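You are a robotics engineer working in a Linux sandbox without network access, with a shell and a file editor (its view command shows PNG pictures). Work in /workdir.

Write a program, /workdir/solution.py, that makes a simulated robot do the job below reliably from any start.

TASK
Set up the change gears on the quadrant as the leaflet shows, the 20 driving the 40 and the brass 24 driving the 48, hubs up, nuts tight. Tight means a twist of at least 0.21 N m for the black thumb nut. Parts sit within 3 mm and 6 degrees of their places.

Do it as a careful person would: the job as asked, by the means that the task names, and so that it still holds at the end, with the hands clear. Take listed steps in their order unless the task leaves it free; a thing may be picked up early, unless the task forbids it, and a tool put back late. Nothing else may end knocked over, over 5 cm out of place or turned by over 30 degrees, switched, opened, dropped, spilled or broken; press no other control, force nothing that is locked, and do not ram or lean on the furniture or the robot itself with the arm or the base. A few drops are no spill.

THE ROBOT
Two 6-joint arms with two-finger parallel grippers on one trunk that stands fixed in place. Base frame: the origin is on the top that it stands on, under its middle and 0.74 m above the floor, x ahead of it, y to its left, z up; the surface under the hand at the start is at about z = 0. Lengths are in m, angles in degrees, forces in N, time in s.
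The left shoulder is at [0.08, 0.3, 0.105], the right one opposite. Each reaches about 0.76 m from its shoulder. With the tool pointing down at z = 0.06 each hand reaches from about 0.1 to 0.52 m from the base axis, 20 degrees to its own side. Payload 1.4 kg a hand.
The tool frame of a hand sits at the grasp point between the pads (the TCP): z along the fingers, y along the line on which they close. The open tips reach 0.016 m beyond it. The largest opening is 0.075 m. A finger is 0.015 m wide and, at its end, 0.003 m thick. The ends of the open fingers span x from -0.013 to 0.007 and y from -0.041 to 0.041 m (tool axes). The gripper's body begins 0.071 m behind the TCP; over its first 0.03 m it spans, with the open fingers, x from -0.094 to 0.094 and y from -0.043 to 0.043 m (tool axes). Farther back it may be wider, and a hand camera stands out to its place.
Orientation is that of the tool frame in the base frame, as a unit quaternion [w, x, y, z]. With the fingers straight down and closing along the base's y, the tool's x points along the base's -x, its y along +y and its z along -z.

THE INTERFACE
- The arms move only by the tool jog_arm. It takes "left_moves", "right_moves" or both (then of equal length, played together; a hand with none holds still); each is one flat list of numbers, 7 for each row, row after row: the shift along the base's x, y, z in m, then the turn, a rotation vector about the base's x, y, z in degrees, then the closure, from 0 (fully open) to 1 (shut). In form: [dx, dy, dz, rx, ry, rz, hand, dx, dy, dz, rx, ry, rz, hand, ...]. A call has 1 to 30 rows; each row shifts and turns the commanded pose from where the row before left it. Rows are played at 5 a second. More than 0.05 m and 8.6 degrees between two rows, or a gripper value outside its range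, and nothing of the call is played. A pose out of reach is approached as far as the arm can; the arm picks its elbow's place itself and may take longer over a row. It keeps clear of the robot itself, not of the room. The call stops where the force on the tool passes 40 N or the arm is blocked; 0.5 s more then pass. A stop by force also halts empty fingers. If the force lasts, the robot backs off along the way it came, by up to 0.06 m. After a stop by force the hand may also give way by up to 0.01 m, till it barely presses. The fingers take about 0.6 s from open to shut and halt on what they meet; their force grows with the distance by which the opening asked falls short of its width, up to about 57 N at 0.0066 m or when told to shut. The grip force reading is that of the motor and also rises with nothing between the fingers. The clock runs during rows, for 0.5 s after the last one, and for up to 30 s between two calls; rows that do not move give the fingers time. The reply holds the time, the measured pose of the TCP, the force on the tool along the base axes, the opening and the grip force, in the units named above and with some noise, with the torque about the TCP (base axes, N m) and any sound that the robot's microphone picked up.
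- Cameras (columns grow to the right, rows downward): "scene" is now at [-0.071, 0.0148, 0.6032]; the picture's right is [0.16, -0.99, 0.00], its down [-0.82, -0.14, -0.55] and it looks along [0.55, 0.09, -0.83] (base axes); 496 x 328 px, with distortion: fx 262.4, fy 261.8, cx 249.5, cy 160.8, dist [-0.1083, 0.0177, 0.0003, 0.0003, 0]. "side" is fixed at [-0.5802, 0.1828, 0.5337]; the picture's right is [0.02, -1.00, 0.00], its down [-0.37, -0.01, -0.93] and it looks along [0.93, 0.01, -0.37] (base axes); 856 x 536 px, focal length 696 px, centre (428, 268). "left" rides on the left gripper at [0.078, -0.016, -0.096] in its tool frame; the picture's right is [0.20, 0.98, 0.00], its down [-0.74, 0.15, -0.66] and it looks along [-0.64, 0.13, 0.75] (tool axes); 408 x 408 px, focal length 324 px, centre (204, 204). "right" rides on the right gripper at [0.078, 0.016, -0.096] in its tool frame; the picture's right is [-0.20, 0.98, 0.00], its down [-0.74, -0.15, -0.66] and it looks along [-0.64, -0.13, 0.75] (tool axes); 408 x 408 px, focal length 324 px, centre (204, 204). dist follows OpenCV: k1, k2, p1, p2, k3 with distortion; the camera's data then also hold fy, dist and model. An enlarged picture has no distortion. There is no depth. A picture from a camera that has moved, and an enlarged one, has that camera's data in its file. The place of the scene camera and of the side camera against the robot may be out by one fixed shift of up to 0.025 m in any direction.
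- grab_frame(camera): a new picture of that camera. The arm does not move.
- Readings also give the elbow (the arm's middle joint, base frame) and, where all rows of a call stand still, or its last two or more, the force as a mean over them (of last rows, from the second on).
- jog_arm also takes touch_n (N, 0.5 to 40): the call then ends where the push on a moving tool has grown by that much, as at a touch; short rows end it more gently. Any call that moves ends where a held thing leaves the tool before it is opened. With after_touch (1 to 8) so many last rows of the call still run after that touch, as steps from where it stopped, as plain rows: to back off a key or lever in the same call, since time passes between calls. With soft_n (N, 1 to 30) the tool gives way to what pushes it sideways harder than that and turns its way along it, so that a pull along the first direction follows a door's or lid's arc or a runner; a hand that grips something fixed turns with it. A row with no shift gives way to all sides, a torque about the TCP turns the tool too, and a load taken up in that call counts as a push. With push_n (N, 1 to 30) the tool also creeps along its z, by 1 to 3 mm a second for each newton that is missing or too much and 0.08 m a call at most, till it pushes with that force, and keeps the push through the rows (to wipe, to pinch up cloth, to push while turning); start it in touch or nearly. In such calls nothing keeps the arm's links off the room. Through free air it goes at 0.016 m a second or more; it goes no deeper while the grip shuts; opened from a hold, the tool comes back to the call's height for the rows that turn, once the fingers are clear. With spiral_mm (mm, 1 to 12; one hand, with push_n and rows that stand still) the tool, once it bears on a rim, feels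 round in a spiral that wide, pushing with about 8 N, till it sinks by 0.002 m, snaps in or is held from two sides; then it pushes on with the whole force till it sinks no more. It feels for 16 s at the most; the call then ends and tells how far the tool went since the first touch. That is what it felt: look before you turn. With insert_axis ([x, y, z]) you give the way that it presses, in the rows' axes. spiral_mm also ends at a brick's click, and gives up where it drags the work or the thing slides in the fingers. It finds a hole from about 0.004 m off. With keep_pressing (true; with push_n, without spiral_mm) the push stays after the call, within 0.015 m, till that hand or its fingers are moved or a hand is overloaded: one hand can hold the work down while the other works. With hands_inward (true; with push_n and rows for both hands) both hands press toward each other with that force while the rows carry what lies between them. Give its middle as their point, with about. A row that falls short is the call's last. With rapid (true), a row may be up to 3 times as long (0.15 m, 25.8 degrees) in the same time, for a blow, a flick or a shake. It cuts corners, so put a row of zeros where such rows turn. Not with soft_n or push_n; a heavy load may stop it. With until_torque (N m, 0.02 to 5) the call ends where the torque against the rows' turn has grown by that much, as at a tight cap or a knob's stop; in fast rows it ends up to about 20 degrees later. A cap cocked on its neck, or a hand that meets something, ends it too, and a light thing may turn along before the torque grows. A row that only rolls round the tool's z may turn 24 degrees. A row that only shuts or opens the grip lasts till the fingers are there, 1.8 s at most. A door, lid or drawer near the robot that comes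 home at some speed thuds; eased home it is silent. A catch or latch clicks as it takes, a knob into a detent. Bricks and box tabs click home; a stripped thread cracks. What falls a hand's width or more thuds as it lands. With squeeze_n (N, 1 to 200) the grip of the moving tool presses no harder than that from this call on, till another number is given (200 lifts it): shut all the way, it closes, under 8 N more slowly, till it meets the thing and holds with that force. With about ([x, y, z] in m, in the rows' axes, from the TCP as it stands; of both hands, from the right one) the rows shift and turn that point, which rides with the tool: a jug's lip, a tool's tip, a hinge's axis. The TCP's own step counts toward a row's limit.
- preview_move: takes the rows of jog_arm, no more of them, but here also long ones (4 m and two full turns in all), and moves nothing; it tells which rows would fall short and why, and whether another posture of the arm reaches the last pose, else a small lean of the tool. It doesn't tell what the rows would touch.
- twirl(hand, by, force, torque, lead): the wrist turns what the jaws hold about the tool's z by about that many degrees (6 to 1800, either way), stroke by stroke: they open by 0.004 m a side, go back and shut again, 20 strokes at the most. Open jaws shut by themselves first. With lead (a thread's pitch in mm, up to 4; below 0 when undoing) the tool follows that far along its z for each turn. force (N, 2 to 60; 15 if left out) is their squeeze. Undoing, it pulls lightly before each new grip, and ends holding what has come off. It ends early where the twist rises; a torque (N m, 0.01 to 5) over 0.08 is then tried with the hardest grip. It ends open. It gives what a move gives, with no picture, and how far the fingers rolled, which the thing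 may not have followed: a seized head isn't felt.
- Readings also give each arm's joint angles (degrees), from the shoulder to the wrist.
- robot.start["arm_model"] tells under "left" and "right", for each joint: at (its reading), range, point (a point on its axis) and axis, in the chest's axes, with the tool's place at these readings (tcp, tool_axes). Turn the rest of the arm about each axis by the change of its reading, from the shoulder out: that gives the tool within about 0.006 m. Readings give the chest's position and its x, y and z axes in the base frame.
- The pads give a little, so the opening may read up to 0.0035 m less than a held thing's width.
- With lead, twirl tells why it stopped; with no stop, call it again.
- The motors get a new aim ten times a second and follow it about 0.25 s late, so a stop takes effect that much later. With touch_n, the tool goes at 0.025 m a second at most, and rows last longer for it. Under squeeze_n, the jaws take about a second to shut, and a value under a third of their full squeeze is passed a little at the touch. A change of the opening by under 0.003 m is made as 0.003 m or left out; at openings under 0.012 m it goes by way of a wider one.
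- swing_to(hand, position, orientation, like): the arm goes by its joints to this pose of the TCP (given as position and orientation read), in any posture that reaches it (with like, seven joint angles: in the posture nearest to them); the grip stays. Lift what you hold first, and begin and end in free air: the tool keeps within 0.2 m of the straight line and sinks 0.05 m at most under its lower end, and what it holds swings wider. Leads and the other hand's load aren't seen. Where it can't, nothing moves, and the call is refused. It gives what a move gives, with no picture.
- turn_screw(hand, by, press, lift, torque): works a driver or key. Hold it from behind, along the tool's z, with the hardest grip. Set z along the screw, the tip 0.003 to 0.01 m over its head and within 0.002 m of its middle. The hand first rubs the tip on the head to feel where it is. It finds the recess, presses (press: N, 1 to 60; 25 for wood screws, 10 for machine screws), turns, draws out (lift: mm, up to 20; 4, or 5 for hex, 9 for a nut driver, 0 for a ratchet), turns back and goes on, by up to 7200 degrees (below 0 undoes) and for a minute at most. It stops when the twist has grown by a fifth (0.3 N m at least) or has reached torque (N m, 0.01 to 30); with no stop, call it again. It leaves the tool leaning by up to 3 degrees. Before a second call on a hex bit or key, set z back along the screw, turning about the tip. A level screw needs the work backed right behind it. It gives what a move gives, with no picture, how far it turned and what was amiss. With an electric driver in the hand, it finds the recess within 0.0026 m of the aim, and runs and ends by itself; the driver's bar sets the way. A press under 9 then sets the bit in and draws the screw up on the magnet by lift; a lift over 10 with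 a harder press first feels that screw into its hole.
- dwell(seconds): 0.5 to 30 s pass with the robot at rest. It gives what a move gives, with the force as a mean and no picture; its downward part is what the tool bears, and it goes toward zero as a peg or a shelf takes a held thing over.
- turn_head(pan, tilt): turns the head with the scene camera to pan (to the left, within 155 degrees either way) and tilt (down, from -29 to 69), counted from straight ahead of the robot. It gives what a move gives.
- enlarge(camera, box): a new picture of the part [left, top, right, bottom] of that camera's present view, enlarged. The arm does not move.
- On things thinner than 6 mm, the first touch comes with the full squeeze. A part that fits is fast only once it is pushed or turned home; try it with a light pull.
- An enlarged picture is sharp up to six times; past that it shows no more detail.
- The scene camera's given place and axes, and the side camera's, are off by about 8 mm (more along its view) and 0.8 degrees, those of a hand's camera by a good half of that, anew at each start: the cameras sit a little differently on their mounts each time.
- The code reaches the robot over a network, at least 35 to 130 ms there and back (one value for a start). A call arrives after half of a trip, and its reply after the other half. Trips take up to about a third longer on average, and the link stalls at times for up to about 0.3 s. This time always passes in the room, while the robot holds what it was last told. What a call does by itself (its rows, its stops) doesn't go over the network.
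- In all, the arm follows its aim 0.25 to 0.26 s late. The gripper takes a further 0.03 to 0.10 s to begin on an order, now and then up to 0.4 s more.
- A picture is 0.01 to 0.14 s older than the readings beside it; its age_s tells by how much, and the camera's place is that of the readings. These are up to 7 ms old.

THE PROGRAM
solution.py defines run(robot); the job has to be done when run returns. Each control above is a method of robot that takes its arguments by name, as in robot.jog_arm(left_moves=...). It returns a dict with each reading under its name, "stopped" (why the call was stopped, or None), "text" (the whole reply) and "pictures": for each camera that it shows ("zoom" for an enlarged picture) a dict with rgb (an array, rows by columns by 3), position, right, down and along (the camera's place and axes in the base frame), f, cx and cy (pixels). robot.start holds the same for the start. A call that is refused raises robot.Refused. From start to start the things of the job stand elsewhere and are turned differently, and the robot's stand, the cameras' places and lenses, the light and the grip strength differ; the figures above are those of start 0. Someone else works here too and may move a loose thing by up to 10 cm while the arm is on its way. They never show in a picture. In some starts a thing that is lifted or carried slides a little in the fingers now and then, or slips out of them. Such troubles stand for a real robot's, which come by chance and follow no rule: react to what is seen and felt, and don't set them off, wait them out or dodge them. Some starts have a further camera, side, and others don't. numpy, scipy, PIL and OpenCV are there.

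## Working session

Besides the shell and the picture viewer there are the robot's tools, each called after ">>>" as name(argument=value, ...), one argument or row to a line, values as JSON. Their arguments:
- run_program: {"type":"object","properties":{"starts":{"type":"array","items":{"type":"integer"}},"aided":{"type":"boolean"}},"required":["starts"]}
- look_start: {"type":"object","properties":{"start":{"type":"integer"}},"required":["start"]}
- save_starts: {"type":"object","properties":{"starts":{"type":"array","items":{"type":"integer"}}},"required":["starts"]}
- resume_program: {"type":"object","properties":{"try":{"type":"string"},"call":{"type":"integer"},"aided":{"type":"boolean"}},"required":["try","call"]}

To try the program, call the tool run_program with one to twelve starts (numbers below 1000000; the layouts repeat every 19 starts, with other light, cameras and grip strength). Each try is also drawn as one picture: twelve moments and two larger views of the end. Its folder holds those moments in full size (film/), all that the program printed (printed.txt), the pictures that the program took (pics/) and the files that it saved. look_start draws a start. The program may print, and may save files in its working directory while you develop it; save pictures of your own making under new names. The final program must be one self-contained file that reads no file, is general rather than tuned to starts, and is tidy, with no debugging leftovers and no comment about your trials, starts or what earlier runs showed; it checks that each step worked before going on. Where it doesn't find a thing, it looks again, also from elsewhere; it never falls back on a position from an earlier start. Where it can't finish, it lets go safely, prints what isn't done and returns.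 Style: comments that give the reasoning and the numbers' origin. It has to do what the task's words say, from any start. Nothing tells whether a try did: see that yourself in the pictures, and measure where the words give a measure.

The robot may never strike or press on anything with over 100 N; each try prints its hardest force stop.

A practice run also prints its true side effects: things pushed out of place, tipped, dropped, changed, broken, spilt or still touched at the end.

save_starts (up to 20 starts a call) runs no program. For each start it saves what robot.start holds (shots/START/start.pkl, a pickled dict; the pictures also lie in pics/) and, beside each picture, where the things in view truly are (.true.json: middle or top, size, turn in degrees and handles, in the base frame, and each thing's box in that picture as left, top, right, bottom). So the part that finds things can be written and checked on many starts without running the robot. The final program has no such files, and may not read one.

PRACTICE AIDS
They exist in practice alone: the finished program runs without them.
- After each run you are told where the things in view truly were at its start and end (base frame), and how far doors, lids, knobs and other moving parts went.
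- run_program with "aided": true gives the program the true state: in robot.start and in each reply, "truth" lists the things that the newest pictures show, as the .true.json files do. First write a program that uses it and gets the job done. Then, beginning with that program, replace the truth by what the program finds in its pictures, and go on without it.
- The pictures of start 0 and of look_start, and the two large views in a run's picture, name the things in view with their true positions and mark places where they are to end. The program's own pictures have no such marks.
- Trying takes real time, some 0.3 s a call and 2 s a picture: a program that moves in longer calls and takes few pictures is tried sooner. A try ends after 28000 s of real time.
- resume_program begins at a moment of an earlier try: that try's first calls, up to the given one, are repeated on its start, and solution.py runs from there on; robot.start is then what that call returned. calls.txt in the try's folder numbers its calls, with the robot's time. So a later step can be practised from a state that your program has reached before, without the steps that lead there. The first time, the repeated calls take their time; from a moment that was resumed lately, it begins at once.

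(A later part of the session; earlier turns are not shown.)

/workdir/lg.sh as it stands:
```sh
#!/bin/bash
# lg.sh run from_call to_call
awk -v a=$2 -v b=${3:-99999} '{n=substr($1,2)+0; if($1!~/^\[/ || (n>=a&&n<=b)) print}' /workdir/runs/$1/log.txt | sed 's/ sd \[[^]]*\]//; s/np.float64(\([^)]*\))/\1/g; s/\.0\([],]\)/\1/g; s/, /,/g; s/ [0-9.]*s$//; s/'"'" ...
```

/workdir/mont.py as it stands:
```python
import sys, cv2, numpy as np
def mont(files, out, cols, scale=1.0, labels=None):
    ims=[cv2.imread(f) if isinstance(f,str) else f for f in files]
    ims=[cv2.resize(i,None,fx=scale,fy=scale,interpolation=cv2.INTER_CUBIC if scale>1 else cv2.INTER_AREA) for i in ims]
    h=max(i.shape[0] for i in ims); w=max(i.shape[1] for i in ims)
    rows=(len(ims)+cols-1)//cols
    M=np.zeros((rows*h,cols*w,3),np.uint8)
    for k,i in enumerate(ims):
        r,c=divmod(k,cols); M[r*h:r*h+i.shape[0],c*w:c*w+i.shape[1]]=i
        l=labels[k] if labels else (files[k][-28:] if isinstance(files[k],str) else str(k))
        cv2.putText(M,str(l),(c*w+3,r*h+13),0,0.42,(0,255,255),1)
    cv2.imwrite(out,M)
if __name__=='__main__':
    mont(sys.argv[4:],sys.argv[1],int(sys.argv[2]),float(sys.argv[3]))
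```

```bash
cd /workdir; cat src/g_hands.py; cat dbg.py
```

```text
# ---------------------------------------------------------------------------
# Picking parts up and putting them down
# ---------------------------------------------------------------------------

LIFT = 62.0  # takes a part and the fingers above all loose parts
GRASP_PITCHES = np.radians([8, 16, 25, 35, 44, 50])  # the far parts can only be reached with a leaning hand


def grasp_pose(part, yaw, pitch):
    """The more the hand leans, the nearer the part's axis comes to the lowest corner of the tips."""
    R, x = hand_axes(yaw, pitch), np.interp(pitch, [8 * DEG, 45 * DEG], [-2.5 if part.shape is NUT else -1, TIP_X])
    return pose(R, part.place + UP * (part.shape.grip_z + (TIP_X - x) * np.sin(pitch)) - R @ (x, 0, TIP_Z))


def above(T, height):
    return moved(T, UP * height)


def hook_pose(part, yaw, pitch):
    """The shut tips 4 mm deep in the part's bore, with the hand rolled so that its camera is off the table."""
    R = hand_axes(yaw, pitch) @ rot(100 * DEG * UP)
    return pose(R, part.place + UP * (part.shape.height - 4) - R @ (0, 0, TIP_Z - 2))


def drawn_back(T, height):
    """Above T, and back along the fingers so far that the camera has the whole part in view."""
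    return moved(T, height * (UP - 0.6 * T[:3, 2] * (1, 1, 0) / -T[2, 2]))


def lifted(T, height):
    """Straight above T; but an arm that is stretched out can only rise by drawing back."""
    return drawn_back(T, height) if T[2, 2] > -np.cos(40 * DEG) else above(T, height)


def locate_part(view, part, sigma, others=()):
    """Fits a part among others that stay put. A gear's teeth only tell its yaw to within a tooth."""
    teeth = part.shape.teeth
    turns = np.arange(-3, 3) * np.pi / 3 / teeth if teeth and not part.turned else (0.0,)
    view.others = others
    return locate(view, [Thing(part.shape, part.T, bool(teeth))], part.T, np.array(sigma), turns)


class Hands(Bench):

    def awkwardness(self, arm, poses, obstacles, opening, held=None):
        """0 for poses with ample room in the joints and round the hand, infinite for impossible ones."""
        postures = [arm.posture(T) for T in poses]
        margin = min(joint_margin(q) for q in postures) / DEG
        if margin < 2.5:
            return np.inf
        balls = np.vstack([arm.balls(q, opening, held) for q in postures])
        bulky = balls[balls[:, 3] > 10]  # all but the fingers, which are meant to come near the table
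        gap = min(obstacles.gaps(balls).min(), (bulky[:, 2] - bulky[:, 3]).min())
        if gap < 2:
            return np.inf
        return 0.4 * max(0, 7 - margin) + 0.5 * max(0, 12 - gap) + (postures[0][5] / (70 * DEG)) ** 2

    def grasps(self, arm, part, obstacles=None):
        """Costs and tool poses for gripping the part, the cheapest first."""
        on_strip = part.shape is WASHER and part.place[2] > PEG_SEAT / 2
        obstacles = obstacles or self.obstacles(arm, [part, self.strip] if on_strip else [part])
        found = []
        for pitch, turn in itertools.product(GRASP_PITCHES, np.arange(-120, 121, 10) * DEG):
            yaw = arm.heading(part.place) + turn
            T = grasp_pose(part, yaw, pitch)
            cost = pitch / (12 * DEG) + self.awkwardness(
                arm, [T, lifted(T, 25), lifted(T, LIFT), drawn_back(T, LIFT)], obstacles, part.shape.width + 14)
            if part.shape is BUSH:  # more than 37 degrees from the hand's plane, the key meets a pad
                cost += 0.15 * max(0, abs(wrap(yaw - yaw_of(part.T), np.pi)) / DEG - 25) * part.turned
            rim = circle(part.shape.radius - 1, 0)[::3, :4] * (1, 1, 1, 0)
            swept = np.vstack([rim + (*part.place + lifted(T, z)[:3, 3] - T[:3, 3], 0) for z in (10, 20, 40)])
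            if cost < np.inf:
                found.append((cost + 10 * (obstacles.gaps(swept).min() < 0), T))
        return sorted(found, key=lambda pair: pair[0])

    # -- finding parts ------------------------------------------------------

    def missing(self):
        known = self.loose + self.assembly() + [arm.held for arm in (self.left, self.right) if arm.held]
        return [shape for shape, count in STOCK.items()
                if shape is not GEAR_32 and sum(thing.shape is shape for thing in known) < count]

    def search_bench(self, with_head=True):
        """Looks for the parts that are not accounted for: from the head, then with a hand round the quadrant."""
        arm = self.left
        if with_head and self.missing():
            self.park(arm)
            self.take_stock(self.head_view(*HEAD_TURNS[0]))
        for (x, y), turn in itertools.product([(30, -50), (0, 0), (-110, -60), (110, 0), (60, -130)], (0, -75, 75)):
            if not self.missing():
                return
            spot = apply(self.quadrant, (x, y, -COLLAR_Z))
            post = next(self.viewpoints(arm, spot, 270, [turn * DEG], (0, 8, 16, 25), 15), None)
            if post is not None:
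                self.travel(arm, post)
                self.take_stock(arm.look(), afresh=False)
        for turn in HEAD_TURNS[1:]:
            if self.missing():
                self.park(arm)
                self.take_stock(self.head_view(*turn), afresh=False)

    def examine(self, arm, part):
        """Measures the part from the hand. If it is gone, it is struck off the list."""
        wide = arm.look()
        for thing in self.assembly():
            wide.cover(thing.hulls())
        sight = (part.place - wide.eye) / np.linalg.norm(part.place - wide.eye)

        def aside(place):
            """The way from the part to the place, without its share along the line of sight."""
            return np.cross(sight, np.cross(place - part.place, sight))

        found = sightings(wide, part.shape, lambda place, give: np.linalg.norm(aside(place)) < 18 + give, part.place[2])
        if found and found[0][0] > 0.3:
            near = Thing(part.shape, moved(part.T, aside(found[0][1].place)))
            view = arm.look(around(near, 7))
            others = [thing for thing in self.assembly() + self.loose if thing is not part]
            for doubt in (3.5, 9):
                fit = locate_part(view, near, (doubt, doubt, doubt, 0.005, 0.005, 0.02), others)
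                if fit.share > 0.33:
                    self.note_key(view, part, fit)
                    if not part.surveyed:
                        part.T[:2, 3] = fit.T[:2, 3]
                    arm.true_up(view, pose(p=fit.T[:3, 3]), pose(p=part.place))
                    return
        self.loose.remove(part)
        self.take_stock(wide, afresh=False)
        raise Trouble(f"the {part.shape.name} is not where it was")

    @staticmethod
    def note_key(view, part, fit):
        if part.shape in (NUT, WASHER):
            return
        yaw = key_yaw(view, Thing(part.shape, fit.seeming))
        if yaw is not None or part.turned and part.shape.teeth:
            part.T, part.turned = upright(part.place, yaw_of(fit.T) if yaw is None else yaw), True
        elif part.shape is BUSH and not part.turned:  # a key that cannot be made out is on the far side
            part.T = upright(part.place, np.arctan2(*(part.place - view.eye)[1::-1]))

    # -- gripping -----------------------------------------------------------

    def take(self, arm, part, T, stock):
        """From above the part: grips it with the tool at T, and lifts it. stock is the list that it leaves."""
        shape = part.shape
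        arm.line_to(lifted(T, 25), pace=15)
        arm.settle(lifted(T, 25), 1.5, 2)
        arm.line_to(T, pace=6)
        arm.settle(T, 1.0, 4)
        arm.set_fingers(0, squeeze_n=shape.squeeze)
        if not arm.grips(shape):
            arm.set_fingers(shape.width + 14)
            arm.line_to(lifted(T, LIFT))
            raise Trouble(f"the fingers did not get hold of the {shape.name}")
        # The flat pads centre the part and set its axis parallel to them.
        grip = inv(arm.tool()) @ part.T
        grip = moved(grip, (0, -grip[1, 3], 0), np.cross(grip[:3, 2], grip[:3, 2] * (1, 0, 1)))
        arm.held = Thing(shape, grip, part.turned)
        stock.remove(part)
        arm.line_to(lifted(T, 20), pace=6)
        arm.line_to(lifted(T, LIFT))
        arm.settle(lifted(T, LIFT), 4, 2)
        self.check_grip(arm)

    def check_grip(self, arm):
        """Measures how the part sits between the fingers; it may have slid."""
        held = arm.held
        if arm.grips(held.shape):
            view = arm.look(around(arm.in_hand(), 6))
            view.T = arm.mount()
            for doubt, tilt in ((1.2, 1.5), (4, 6)):
                fit = locate_part(view, held, (doubt, 0.5, doubt, 0.4 * DEG, tilt * DEG, 0.7 * DEG))
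                if fit.share > 0.35:
                    held.T = fit.T
                    return
        raise Trouble(f"the {held.shape.name} is not seen in the hand")

    def let_go(self, arm, rise):
        """Opens the fingers a little and takes them straight up."""
        width, arm.held = arm.held.shape.width, None
        arm.set_fingers(width + 12)
        arm.line_to(above(arm.tool(), rise))

    # -- bringing parts nearer ----------------------------------------------

    def drag(self, part):
        """Draws a part that is too far to be gripped 60 mm nearer, by its bore."""
        arm = self.left
        obstacles = self.obstacles(arm, [part])
        options = []
        for pitch, turn in itertools.product(np.radians([45, 50, 55, 60]), np.radians([0, -10, 10, -20, 20])):
            yaw = arm.heading(part.place) + turn
            way = -60 * np.array([np.cos(yaw), np.sin(yaw), 0])
            T = hook_pose(part, yaw, pitch)
            room = obstacles.gaps(np.array([(*part.place + way * k / 3, part.shape.radius) for k in (1, 2, 3)])).min()
            cost = self.awkwardness(arm, [T, above(T, 12), drawn_back(T, LIFT), moved(T, way)], obstacles, 0)
            options.append((cost + pitch / (10 * DEG) + abs(turn) + max(0, 10 - room), yaw, pitch, way))
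        cost, yaw, pitch, way = min(options, key=lambda option: option[0])
        if cost == np.inf or part.shape is BUSH:  # a bush would topple
            raise Trouble(f"neither hand can get at the {part.shape.name}")
        arm.set_fingers(0, squeeze_n=10)
        self.travel(arm, drawn_back(hook_pose(part, yaw, pitch), LIFT))
        self.examine(arm, part)
        T = hook_pose(part, yaw, pitch)
        arm.line_to(above(T, 12))
        arm.settle(above(T, 12), 1.5, 3)
        arm.press_down(16)
        # Aiming low keeps the soft arm bearing on the bore's rim with a few newtons.
        arm.line_to(moved(arm.tool(), -15 * UP), moved(arm.tool(), way - 15 * UP), pace=4)
        part.T, part.surveyed = moved(part.T, (arm.tool()[:3, 3] - T[:3, 3]) * (1, 1, 0)), False
        arm.line_to(drawn_back(arm.tool(), LIFT))

    def free_spots(self, arm, origin, key=None):
        """Costs and poses for the held part, on free cloth where the left hand can grip it from any side."""
        shape, found = arm.held.shape, []
        obstacles = self.obstacles(arm)
        crowd = Obstacles(self.finished() + self.furniture + self.loose + self.robot_things([]) + [self.strip] * bool(self.strip))
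        for radius, heading in itertools.product(range(230, 411, 20), np.arange(-80, 60, 5) * DEG):
            spot = self.left.origin * (1, 1, 0) + radius * np.array([np.cos(heading), np.sin(heading), 0])
            room = crowd.gaps(np.array([[*spot, shape.radius]])).min()
            if room > 18 and self.on_table(spot, shape.radius + 40):
                found.append((0.1 * max(0, 50 - room) + apart(spot, origin) / 150 + ((radius - 320) / 80) ** 2, spot))
        options = []
        for cost, spot in sorted(found, key=lambda pair: pair[0]):
            for yaw in np.arange(0, 360, 20) * DEG:
                T = upright(spot, yaw) @ inv(arm.held.T)
                extra = self.awkwardness(arm, [T, above(T, 25), above(T, LIFT)], obstacles, shape.width + 12)
                if extra < np.inf:
                    options.append((cost + extra + (0 if key is None else abs(wrap(yaw - key))), upright(spot, yaw)))
            if len(options) > 60:
                break
        return sorted(options, key=lambda pair: pair[0])

    def put_down(self, arm, key=None):
        """Stands the held part on a free spot. Returns it."""
        spots = self.free_spots(arm, arm.in_hand().place, key)
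        if not spots:
            raise Trouble(f"there is no free spot for the {arm.held.shape.name}")
        spot = spots[0][1]
        self.travel(arm, above(spot @ inv(arm.held.T), LIFT))
        try:
            self.check_grip(arm)
        except Trouble:  # a part that cannot be seen is still set down by touch
            if not arm.grips(arm.held.shape):
                raise
        T = spot @ inv(arm.held.T)
        arm.line_to(above(T, LIFT - 6))
        arm.settle(above(T, LIFT - 6), 3, 2)
        arm.line_to(above(T, 45))
        if arm.press_down(45 + 12) > 12 + 7:
            arm.line_to(above(T, LIFT))
            self.loose.append(Thing(UNKNOWN, spot))
            raise Trouble("something is in the way on the table")
        part = arm.in_hand()
        part.T = upright(part.place * (1, 1, 0), yaw_of(part.T))
        self.loose.append(part)
        self.let_go(arm, LIFT)
        return part


# ======== development wrapper ========
import time as _time, pickle as _pickle, traceback as _tb
_N=[0]; _R=[None]; _CALLS=[0]
def _r(v,n=1): return np.round(np.asarray(v,float),n).tolist()
def _o(A,B): return _r(offset(A,B)*[1,1,1,57.3,57.3,57.3])
_LOG=open('log.txt','w')
_print=print
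def log(*a): _print('[%d]'%_CALLS[0],*a,file=_LOG,flush=True)
class _Robot:
    def __init__(s,r): s._r=r; s.start=r.start; s.Refused=r.Refused; s.truth={}
    def __getattr__(s,n):
        f=getattr(s._r,n)
        def g(**k):
            _CALLS[0]+=1; r=f(**k)
            if r.get('stopped'): log('STOPPED',n,r['stopped'])
            if 'truth' in r: s.truth=r['truth']
            t=r.get('text','')
            for l in t.split('\n'):
                if 'sound' in l.lower() or 'hear' in l.lower(): log('TEXT',l[:200])
            return r
        return g
def _draw(v,things,tag):
    im=(255*(v.rgb[:,:,::-1]/255.)**.6).astype(np.uint8); k=2 if im.shape[1]<600 else 1
    im[cv2.morphologyEx(v.covered,cv2.MORPH_GRADIENT,np.ones((2,2)))>0]=(255,0,255)
    im=cv2.resize(im,None,fx=k,fy=k,interpolation=cv2.INTER_CUBIC)
    if things:
        u,n=v.project(visible_edges(things,v.eye,v.others))
        for p in u[v.shows(u)]: cv2.circle(im,tuple((((p+.5)*k-.5)*16).astype(int)),12,(255,255,0),-1,cv2.LINE_AA,4)
    _N[0]+=1; cv2.imwrite('v%03d_%s.jpg'%(_N[0],tag),im,[1,85]); return _N[0]
_VIEWS=[]
_locate=locate
def locate(view,things,T,sigma,turns=(0.0,)):
    t0=_time.time(); f=_locate(view,things,T,sigma,turns); name=things[0].shape.name.split()[0]
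    n=_draw(view,[Thing(t.shape,f.seeming@inv(T)@t.T,t.turned) for t in things],name) if name!='fingers' else 0
    if KEEP and view.rgb.shape[1]<600: _VIEWS.append((n,_CALLS[0],view.rgb,view.f,view.centre,view.T.copy(),view.covered,[(t.shape.name,t.T,t.turned) for t in things],T,sigma,f.seeming))
    log('  v%d'%n,name,'share %.2f'%f.share,_o(T,f.T),'sd',_r(np.sqrt(np.diag(f.covariance))*[1,1,1,57,57,57]),'rng %.1f'%(np.linalg.norm(f.seeming[:3,3]-view.eye)-np.linalg.norm(f.T[:3,3]-view.eye)),'%.1fs'%(_time.time()-t0))
    return f
def _wrap(cls,name,after=None,before=None):
    f=getattr(cls,name)
    def g(s,*a,**k):
        if before: log(name,before(s,*a,**k))
        try: r=f(s,*a,**k)
        except Trouble as e: log(name,'TROUBLE',e); raise
        if after: log(name,'->',after(s,r,*a,**k))
        return r
    setattr(cls,name,g)
def _stock(s,r,view,afresh=True):
    _draw(view,s.loose,'stock'); return [(t.shape.name[:3],*_r(t.place[:2],0)) for t in s.loose]
_wrap(Bench,'take_stock',_stock)
_wrap(Bench,'calibrate',lambda s,r,arm:(arm.side,_r(arm.errors[:6]/DEG),_r(arm.errors[6:12]),_r(arm.errors[12:]/DEG,2),'resid',[_o(seen,inv(arm.tool(q)@arm.mount())@T) for q,T,seen,w in arm.sights if q is not None]))
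KEEP=False

_wrap(Job,'plan',lambda s,r,part,stud,*a:None if r[0] is None else (part.shape.name,_r(part.place),round(yaw_of(part.T)/DEG),part.turned,r[0].side,'direct',r[2],'q',_r(r[0].posture(r[1])/DEG,0),'pitch',round(np.arccos(-r[1][2,2])/DEG)))
_wrap(Job,'take',lambda s,r,arm,part,T,st:('opening',round(arm.opening,1),'held',_r(arm.held.place),'tilt',round(np.arccos(-arm.held.T[2,2])/DEG,1)))
_wrap(Job,'inspect',lambda s,r,stud,*a:(stud,round(float(r),1),[round(yaw_of(t.T)/DEG,1) for t in s.stacks[stud]]))
_wrap(Job,'put_down',lambda s,r,*a:(_r(r.place),round(yaw_of(r.T)/DEG)))
_wrap(Job,'mount',lambda s,r,stud:'done',lambda s,stud:(s.left.held.shape.name,stud))
_wrap(Job,'take_aim',lambda s,r,arm,stud,T:(_o(s.stud_pose(stud,44,0),arm.trim@s.stud_pose(stud,44,0)),'q',_r(arm.q/DEG,0)))
_wrap(Arm,'wiggle',lambda s,r,*a:(_r(s.in_hand().place),s.reply[s.side+'_ft_force']))
_wrap(Arm,'press_down',lambda s,r,d:('depth %.1f left %.1f'%(d,r),_r(s.in_hand().place) if s.held else _r(s.tool()[:3,3]),s.reply[s.side+'_ft_force']))
_key_yaw=key_yaw
def key_yaw(view,thing,others=()):
    y=_key_yaw(view,thing,others); yaws=yaw_of(thing.T)+np.linspace(0,2*np.pi,thing.shape.teeth or 240,endpoint=False); sc=key_scores(view,thing,others,yaws); b=yaws[sc.argmax()]
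    log('  key',None if y is None else round(wrap(y)/DEG,1),'best %.0f %.2f rival %.2f az %.0f'%(wrap(b)/DEG,sc.max(),sc[np.abs(wrap(yaws-b))>25*DEG].max(),wrap(b-np.arctan2(*(view.eye-thing.place)[1::-1]))/DEG)); return y

_wrap(Job,'examine',lambda s,r,arm,part:('trim',_r(apply(arm.trim,part.place)-part.place)))
import io as _io, base64 as _b64, zlib as _zl
_SH={s.name:s for s in list(globals().values()) if isinstance(s,Shape)}
class _P(_pickle.Pickler):
    def persistent_id(s,o):
        if isinstance(o,Shape): return o.name
        if isinstance(o,_Robot): return 'robot'
        if isinstance(o,type) and o.__name__ in('Job','Arm','Thing'): return 'cls'+o.__name__
def checkpoint(b):
    f=_io.BytesIO()
    for a in (b.left,b.right): a.reply={k:v for k,v in a.reply.items() if k!='pictures'}
    st=dict(b.robot.start); st['pictures']={k:dict(v,rgb=np.zeros_like(v['rgb'])) for k,v in st['pictures'].items()}
    _P(f).dump((b,st,_CALLS[0])); open('state_%04d.b64'%_CALLS[0],'wb').write(_b64.b64encode(_zl.compress(f.getvalue())))
def restore(robot,text):
    class U(_pickle.Unpickler):
        def persistent_load(s,i): return robot if i=='robot' else globals()[i[3:]] if i.startswith('cls') else _SH[i]
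    b,robot.start,_CALLS[0]=U(_io.BytesIO(_zl.decompress(_b64.b64decode(text)))).load(); return b
STATE=None
_wrap(Job,'drag',lambda s,r,part:(_r(part.place),_r(s.left.q/DEG,0)))

_wrap(Job,'start_nut',lambda s,r,stud:round(s.stacks[stud][-1].place[2]-COLLAR_Z,1),lambda s,stud:stud)
_wrap(Job,'stroke',lambda s,r,grip,stud,*a,**k:(round(r,1),_r((s.left.tool()@grip)[:3,3]-s.stud_pose(stud,0,0)[:3,3]),s.left.twist(),s.left.reply['left_finger_force']))
_wrap(Job,'tighten',lambda s,r,nut:(r,s.left.twist(),'friction',_r(np.median(s.idle_twists),2)))
_wrap(Job,'free_hand',lambda s,r,arm:arm.side,lambda s,arm:(arm.side,_r(arm.tool()[:3,3]),arm.held and arm.held.shape.name,arm.opening))
_wrap(Job,'relay',None,lambda s,arm,part,*a:(arm.side,part.shape.name))
_cg=Job.check_grip
def check_grip(s,arm):
    a=arm.held.T.copy(); _cg(s,arm); o=offset(a,arm.held.T)*[1,1,1,57.3,57.3,57.3]
    if np.abs(o).max()>2.5: log('SLID',arm.held.shape.name,_r(o))
Job.check_grip=check_grip
_step=Job.step
def step(s,shape,stud,level):
    log('=====',shape.name,stud,'t',s.left.reply.get('time_s')); checkpoint(s); _step(s,shape,stud,level)
Job.step=step
def print(*a): log('PRINT',*a); _print(*a)
_run=run
def run(robot):
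    robot=_Robot(robot)
    try:
        if not STATE: return _run(robot)
        b=restore(robot,STATE)
        for shape,stud in STEPS[b.done:]:
            b.insist(b.step,shape,stud,[x for x in STEPS[:b.done] if x[1]==stud].__len__()); b.done+=1
        b.withdraw()
    except Exception: log(_tb.format_exc()); _print(_tb.format_exc()[-200:])
```

```bash
cd /workdir; ls runs | tail -15; for s in 137 138 139 142 144; do echo "#### $s"; grep -n "=====\|PRINT" runs/020_start$s/log.txt | head -14 | cut -c1-110; done
```

```text
019_start125
019_start126
019_start132
020_start134
020_start136
020_start137
020_start138
020_start139
020_start140
020_start141
020_start142
020_start143
020_start144
020_start145
020_start151
#### 137
16:[40] ===== bush A t 80.5
39:[83] ===== bush B t 164.0
63:[136] ===== bush C t 261.3
72:[150] PRINT Trouble: the bush is not seen in the hand
79:[171] ===== bush C t 333.7
114:[224] PRINT Trouble: stud C could not be made out
117:[225] ===== bush C t 445.2
139:[242] PRINT Trouble: stud C could not be made out
142:[243] ===== bush C t 480.4
164:[260] PRINT Trouble: stud C could not be made out
167:[261] ===== bush C t 515.5
189:[278] PRINT Trouble: stud C could not be made out
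192:[279] ===== bush C t 550.6
214:[296] PRINT Trouble: stud C could not be made out
#### 138
16:[41] ===== bush A t 85.7
35:[89] ===== bush B t 169.3
78:[151] PRINT Trouble: stud B could not be made out
81:[152] ===== bush B t 288.3
107:[173] PRINT Trouble: stud B could not be made out
110:[174] ===== bush B t 332.4
136:[195] PRINT Trouble: stud B could not be made out
139:[196] ===== bush B t 377.0
165:[217] PRINT Trouble: stud B could not be made out
168:[218] ===== bush B t 421.3
194:[239] PRINT Trouble: stud B could not be made out
197:[240] ===== bush B t 464.8
223:[261] PRINT Trouble: stud B could not be made out
226:[262] ===== bush B t 508.5
#### 139
16:[41] ===== bush A t 83.1
57:[101] PRINT Trouble: stud A could not be made out
60:[102] ===== bush A t 201.2
82:[120] PRINT Trouble: stud A could not be made out
85:[121] ===== bush A t 239.6
107:[139] PRINT Trouble: stud A could not be made out
110:[140] ===== bush A t 278.1
132:[158] PRINT Trouble: stud A could not be made out
135:[159] ===== bush A t 316.6
157:[177] PRINT Trouble: stud A could not be made out
160:[178] ===== bush A t 355.2
182:[196] PRINT Trouble: stud A could not be made out
185:[197] ===== bush A t 393.4
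207:[215] PRINT Trouble: stud A could not be made out
#### 142
16:[41] ===== bush A t 90.2
35:[84] ===== bush B t 165.5
58:[129] ===== bush C t 247.7
112:[223] PRINT Trouble: stud C could not be made out
115:[224] ===== bush C t 437.3
141:[246] PRINT Trouble: stud C could not be made out
144:[247] ===== bush C t 486.9
170:[269] PRINT Trouble: stud C could not be made out
173:[270] ===== bush C t 536.8
199:[292] PRINT Trouble: stud C could not be made out
202:[293] ===== bush C t 587.0
228:[315] PRINT Trouble: stud C could not be made out
231:[316] ===== bush C t 636.8
257:[338] PRINT Trouble: stud C could not be made out
#### 144
16:[41] ===== bush A t 85.4
53:[98] PRINT Trouble: stud A could not be made out
56:[99] ===== bush A t 204.2
78:[117] PRINT Trouble: stud A could not be made out
81:[118] ===== bush A t 243.8
103:[136] PRINT Trouble: stud A could not be made out
106:[137] ===== bush A t 283.1
128:[155] PRINT Trouble: stud A could not be made out
131:[156] ===== bush A t 322.7
153:[174] PRINT Trouble: stud A could not be made out
156:[175] ===== bush A t 361.9
178:[193] PRINT Trouble: stud A could not be made out
181:[194] ===== bush A t 400.8
203:[212] PRINT Trouble: stud A could not be made out
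```

```bash
cd /workdir; cat lay.py; cat fake.py
```

```text
import json,glob,numpy as np,cv2
from mont import mont
def things(s):
    T={}
    for f in glob.glob(f'shots/{s}/pics/*.true.json'):
        for t in json.load(open(f))['things']: T[(t['name'],tuple(t['centre']))]=t
    return list(T.values())
if __name__=='__main__':
  ims=[]
  for s in range(19):
    im=np.full((400,380,3),255,np.uint8); k=400
    px=lambda x,y:(int((0.6-y)*k),int((0.8-x)*k))
    for r in (0.46,0.55,.69):
        cv2.circle(im,px(.06,.3),int(r*k),(200,200,200),1)
    cv2.circle(im,px(.06,.3),20,(100,100,100),1);cv2.circle(im,px(.06,-.3),20,(100,100,100),1);cv2.circle(im,px(0,0),22,(100,100,100),1)
    for t in things(s):
        n=t['name']; c=t['centre']
        col={'keyed':(0,120,220),'red':(0,0,255),'black':(0,0,0),'gear':(255,100,0),'twenty-four':(0,200,200)}.get(n.split()[0],(130,130,130))
        if n=='peg strip' or t['size'][0]>0.12:
            a=np.radians(t['yaw']); R=np.array([[np.cos(a),-np.sin(a)],[np.sin(a),np.cos(a)]]); q=np.array([[1,1],[1,-1],[-1,-1],[-1,1]])*np.array(t['size'][:2])/2@R.T+c[:2]
            cv2.polylines(im,[np.array([px(*p) for p in q])],True,(60,140,60),1)
        else: cv2.circle(im,px(*c[:2]),int(t['size'][0]/2*k),col,-1)
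    cv2.putText(im,str(s),(5,20),0,0.7,(0,0,0),2); ims.append(im)
  mont(ims,'my/m1.png',5)
"""Kinematic stand-in for the robot: checks the program's logic from a saved state, without pictures."""
import sys,os,random
D='/tmp/fake/'+'_'.join(sys.argv[1:]); os.makedirs(D,exist_ok=True); run_,call=sys.argv[1],int(sys.argv[2]); slip=float(sys.argv[3]) if len(sys.argv)>3 else 0
text=open(f'/workdir/runs/{run_}/state_{call:04d}.b64').read(); code=open('/workdir/solution.py').read(); os.chdir(D); exec(code); random.seed(int(sys.argv[4]) if len(sys.argv)>4 else 0)
class Fake:
    class Refused(Exception): pass
    start=None; t=0; turns=0
    def reply(s,stopped=None):
        r=dict(stopped=stopped,time_s=round(s.t),text='')
        for a in (b.left,b.right):
            T=s.T[a.side]; x,y,z,w=Rotation.from_matrix(T[:3,:3]).as_quat()
            r.update({a.side+'_position':(T[:3,3]+a.origin)/1000,a.side+'_orientation':[w,x,y,z],a.side+'_opening':s.op[a.side]/1000,a.side+'_ft_force':[0,0,0],a.side+'_finger_force':0,a.side+'_wrist_torque':[0,0,0.45 if s.turns>6 else .04]})
        return r
    def jog_arm(s,left_moves=None,right_moves=None,rapid=False,until_torque=None,squeeze_n=None):
        a=b.left if left_moves else b.right; rows=np.reshape(left_moves or right_moves,(-1,7)); k=3 if rapid else 1; stopped=None
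        assert len(rows)<=30,len(rows); s.t+=.2*len(rows)+.6
        for r in rows:
            if np.linalg.norm(r[:3])>.05*k or np.linalg.norm(r[3:6])>8.6*k: raise AssertionError(('row too long',r))
            s.T[a.side]=moved(s.T[a.side],r[:3]*1000,r[3:6]*DEG)
            if joint_margin(joints(s.T[a.side]))<-1*DEG: log('FAKE joint limit',_r(joints(s.T[a.side])/DEG,0))
        s.op[a.side]=75*(1-rows[-1,6]); W=a.tool(joints(s.T[a.side]))
        if until_torque:
            s.turns+=.5
            if s.turns>6: stopped='torque'
        if rows[-1,6]==1:
            near=[t for t in b.loose+b.assembly()[4:] if apart(t.place,W[:3,3])<16 and -2<apply(W,(0,0,TIP_Z))[2]-t.place[2]<t.shape.height]
            s.op[a.side]=a.held.shape.width if a.held and not s.lost else near[-1].shape.width if near and not a.held else 0
            if a.held and a.held.shape is NUT:
                h=(W@a.held.T)[2,3]-COLLAR_Z; on=min(apart(W[:3,3],b.stud_pose(x,0,0)[:3,3]) for x in STUDS)<12
                s.caught=s.caught or on and h<66 and np.abs(rows[:,5]).sum()>80
                if on and (h<57.5 or s.caught): s.T[a.side][2,3]+=57.5-h; s.turns=0
            if a.held and not s.lost and random.random()<slip:
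                s.lost=True; p=a.in_hand(); s.op[a.side]=0; stopped='the held thing left the tool'; s.dropped=Thing(p.shape,upright(p.place*(1,1,0) if apart(p.place,b.quadrant[:3,3])>130 else b.free_spots(a,p.place)[0][1][:3,3]))
        if not a.held: s.lost=s.caught=False
        return s.reply(stopped)
    def dwell(s,seconds): return s.reply()
fake=Fake(); robot=_Robot(fake); b=restore(robot,text); fake.lost=fake.caught=False; fake.dropped=None
b.done=sum(map(len,b.stacks.values())); b.idle_twists=[]
fake.T={a.side:links(a.q)[3] for a in (b.left,b.right)}; fake.op={a.side:a.opening for a in (b.left,b.right)}
def _pic(arm): return robot.start['pictures'][arm.side]
Arm.look=lambda s,points=None: View(_pic(s),s.tool()@s.mount())
Arm.study_fingers=lambda s: None
class F_:
    def __init__(s,T): s.T=s.seeming=T.copy(); s.share=.6; s.covariance=np.diag([.1]*3+[1e-5]*3)
def locate(view,things,T,*a): return F_(T)
def key_yaw(view,thing,others=()):
    for t in b.loose:
        if apart(t.place,thing.place)<3 and not t.turned: return random.uniform(-3,3)
    return yaw_of(thing.T)
def sightings(view,shape,wanted,z=0,yaws=0): return [(1,t) for t in b.loose if t.shape is shape and wanted(t.place,0)]
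def take_stock(s,view,afresh=True):
    if fake.dropped: s.loose.append(fake.dropped); fake.dropped=None
Bench.take_stock=take_stock; Bench.head_view=lambda s,*a: None
checkpoint=lambda b: None
try:
    for shape,stud in STEPS[b.done:]:
        b.insist(b.step,shape,stud,len(b.stacks[stud])); b.done+=1
    b.withdraw()
except Trouble as e: _print('FAILED',e)
L=open('log.txt').read(); _print(run_,'done',b.done,'t',round(fake.t),'calls',_CALLS[0],'relays',L.count('relay ('),'right',L.count("relay ('right"),'drags',L.count('drag ->'),'limits',L.count('FAKE'))
```

```bash
cd /workdir; W=170 ./lg.sh 020_start137 136 224; echo; python3 lay.py
```

```text
[136]   v24 bush share 0.55 [0.2,-0.1,-0,-0,-0.3,0] rng 0.8
[136]   v25 bush share 0.55 [0.2,-0.1,-0,-0,-0.3,0] rng 0.9
[136]   key -179.0 best -179 0.67 rival 0.32 az 15
[136] inspect -> (B,-0,[-179])
[136] ===== bush C t 261.3
[136] plan -> (bush,[562.2,524.2,0],0,False,left,direct,False,q,[24,45,66,32,-0,4],pitch,35)
[141]   v26 bush share 0.49 [-1.8,-1.3,1.8,0.9,0,0] rng -0.3
[141]   key None best -100 0.58 rival 0.53 az 47
[141] examine -> (trim,[3.1,-2.3,-2.6])
[141] plan -> (bush,[562.2,524.2,0],31,False,left,direct,False,q,[24,45,67,32,-0,4],pitch,35)
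[150]   v27 bush share 0.33 [-0.2,1.7,-1,-0.1,-0,0.2] rng 0.3
[150]   v28 bush share 0.32 [0,1.6,-1.4,-0.1,0,0.2] rng 0.8
[150] take TROUBLE the bush is not seen in the hand
[150] PRINT Trouble: the bush is not seen in the hand
[150] free_hand (left,[559.6,520.9,95.3],bush,20.0)
[154]   v29 bush share 0.29 [-0.1,1.6,-1,0.3,0.3,-0.6] rng 0.2
[154]   v30 bush share 0.39 [0.6,1.4,-2,0,-0.3,-0] rng 0.6
[169] press_down -> (depth 57.0 left 13.2,[382.8,450.8,2],[0,0.6,0])
[171] put_down -> ([382.8,450.8,0],40)
[171] free_hand -> left
[171] ===== bush C t 333.7
[171] plan -> (bush,[382.8,450.8,0],40,False,left,direct,True,q,[23,25,93,54,4,42],pitch,8)
[175]   v31 bush share 0.61 [-0.7,-0.1,1.1,0.5,-0.2,-0] rng -0.2
[175]   key None best -60 0.34 rival 0.28 az 124
[175] examine -> (trim,[0,0,-1.7])
[175] plan -> (bush,[383.2,451.4,0],-5,False,left,direct,True,q,[23,25,93,54,4,42],pitch,8)
[183]   v32 bush share 0.50 [-0.2,0.3,-0.1,-0.4,-0.1,0.2] rng 0.1
[183] take -> (opening,17.3,held,[1.7,0.3,31.4],tilt,7.9)
[183] mount (bush,C)
[187]   v33 bush share 0.48 [1.3,-0.3,0.1,0,-0.6,-0] rng -0.4
[188]   v34 plate share 0.54 [0.8,-0.4,1.1,-0.2,-0.1,-0.1] rng -0.0
[188] take_aim -> ([-0.8,0.2,-1.1,0.2,0.1,0.1],q,[-27,16,81,75,-6,-42])
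[205] press_down -> (depth 50.7 left 1.9,[349.3,132.6,35.9],[-1.3,0.2,0.8])
[207] mount -> done
[210]   v35 plate share 0.58 [-0,0.1,0.1,-0.1,0,0.3] rng -0.0
[211]   v36 bush share 0.52 [0.1,-0.4,0.1,-0.4,-0.1,0] rng 1.3
[211]   v37 bush share 0.52 [0,-0.4,0.1,-0.3,-0.1,-0] rng 1.3
[211]   key None best -16 0.48 rival 0.32 az -135
[213]   v38 plate share 0.54 [-0.2,-0.1,-0.3,0.1,0,-0.2] rng 0.0
[214]   v39 bush share 0.54 [0.1,-0.4,0,0,-0.4,-0] rng 0.2
[214]   v40 bush share 0.54 [0.1,-0.4,0,0,-0.3,-0] rng 0.2
[214]   key None best -121 0.23 rival 0.21 az 51
[216]   v41 plate share 0.47 [0.1,0.6,0.6,-0,0.2,0.1] rng -0.0
[217]   v42 bush share 0.47 [0.1,-0.1,-0.3,0.4,-0.4,0] rng 0.1
[217]   v43 bush share 0.47 [0,-0.2,-0.2,0.3,-0.3,0] rng 0.4
[217]   key None best -14 0.33 rival 0.29 az 122
[220]   v44 plate share 0.47 [-0.9,0,-0.3,-0,0.2,-0.3] rng 0.0
[221]   v45 bush share 0.55 [0.3,-0.5,0.1,-0.4,-0.1,0] rng 1.5
[221]   v46 bush share 0.54 [0.2,-0.5,0.1,-0.4,-0.1,0] rng 1.6
[221]   key None best -2 0.60 rival 0.48 az -86
[223]   v47 plate share 0.58 [0.8,-1,-0.3,-0.1,-0.4,0.1] rng 0.0
[224]   v48 bush share 0.60 [0.2,-0.4,-0.1,-0.1,-0.3,0] rng 1.1
[224]   v49 bush share 0.59 [0.1,-0.3,-0,-0.1,-0.2,0] rng 1.3
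[224]   key None best -71 0.28 rival 0.27 az 136
[224] inspect TROUBLE stud C could not be made out
[224] PRINT Trouble: stud C could not be made out
[224] free_hand (left,[307.3,164.6,128.9],None,75.0)
```

View /workdir/my/m1.png

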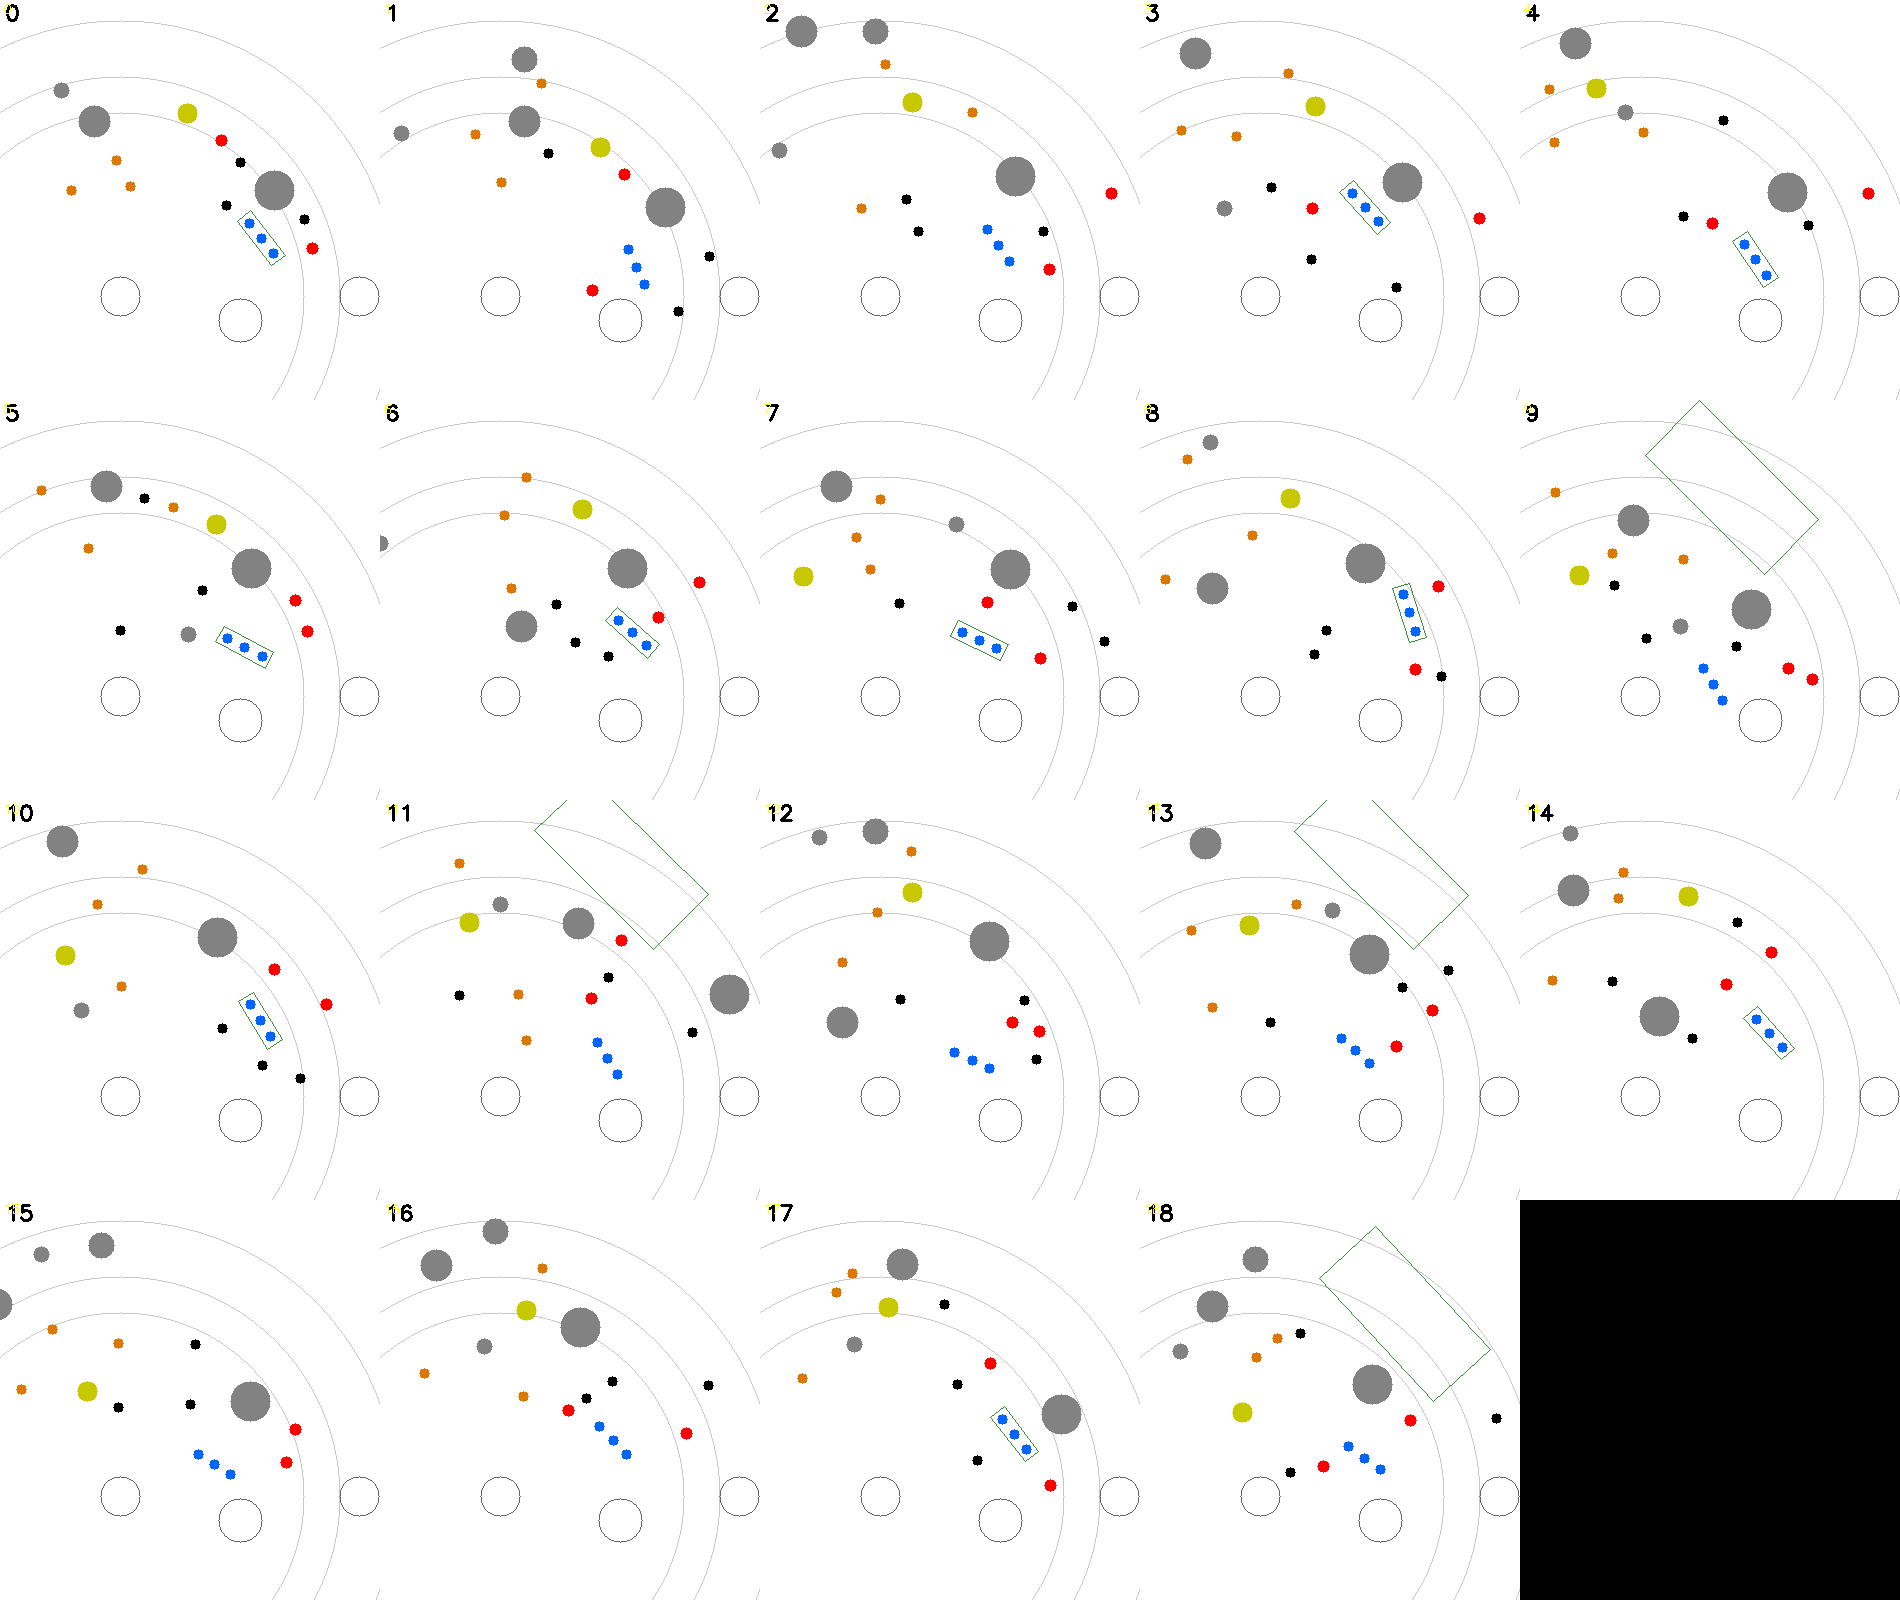

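```bash
cd /workdir; cat mont.py; python3 - <<'E'
import cv2,glob
from mont import mont
fs=[glob.glob(f'runs/020_start137/v{n:03d}_*')[0] for n in (26,27,30,31,32,37,40,43,46,49)]
mont([cv2.resize(cv2.imread(f),(400,400)) for f in fs],'my/m1.png',5)
E
```

```text
import sys, cv2, numpy as np
def mont(files, out, cols, scale=1.0, labels=None):
    ims=[cv2.imread(f) if isinstance(f,str) else f for f in files]
    ims=[cv2.resize(i,None,fx=scale,fy=scale,interpolation=cv2.INTER_CUBIC if scale>1 else cv2.INTER_AREA) for i in ims]
    h=max(i.shape[0] for i in ims); w=max(i.shape[1] for i in ims)
    rows=(len(ims)+cols-1)//cols
    M=np.zeros((rows*h,cols*w,3),np.uint8)
    for k,i in enumerate(ims):
        r,c=divmod(k,cols); M[r*h:r*h+i.shape[0],c*w:c*w+i.shape[1]]=i
        l=labels[k] if labels else (files[k][-28:] if isinstance(files[k],str) else str(k))
        cv2.putText(M,str(l),(c*w+3,r*h+13),0,0.42,(0,255,255),1)
    cv2.imwrite(out,M)
if __name__=='__main__':
    mont(sys.argv[4:],sys.argv[1],int(sys.argv[2]),float(sys.argv[3]))
```

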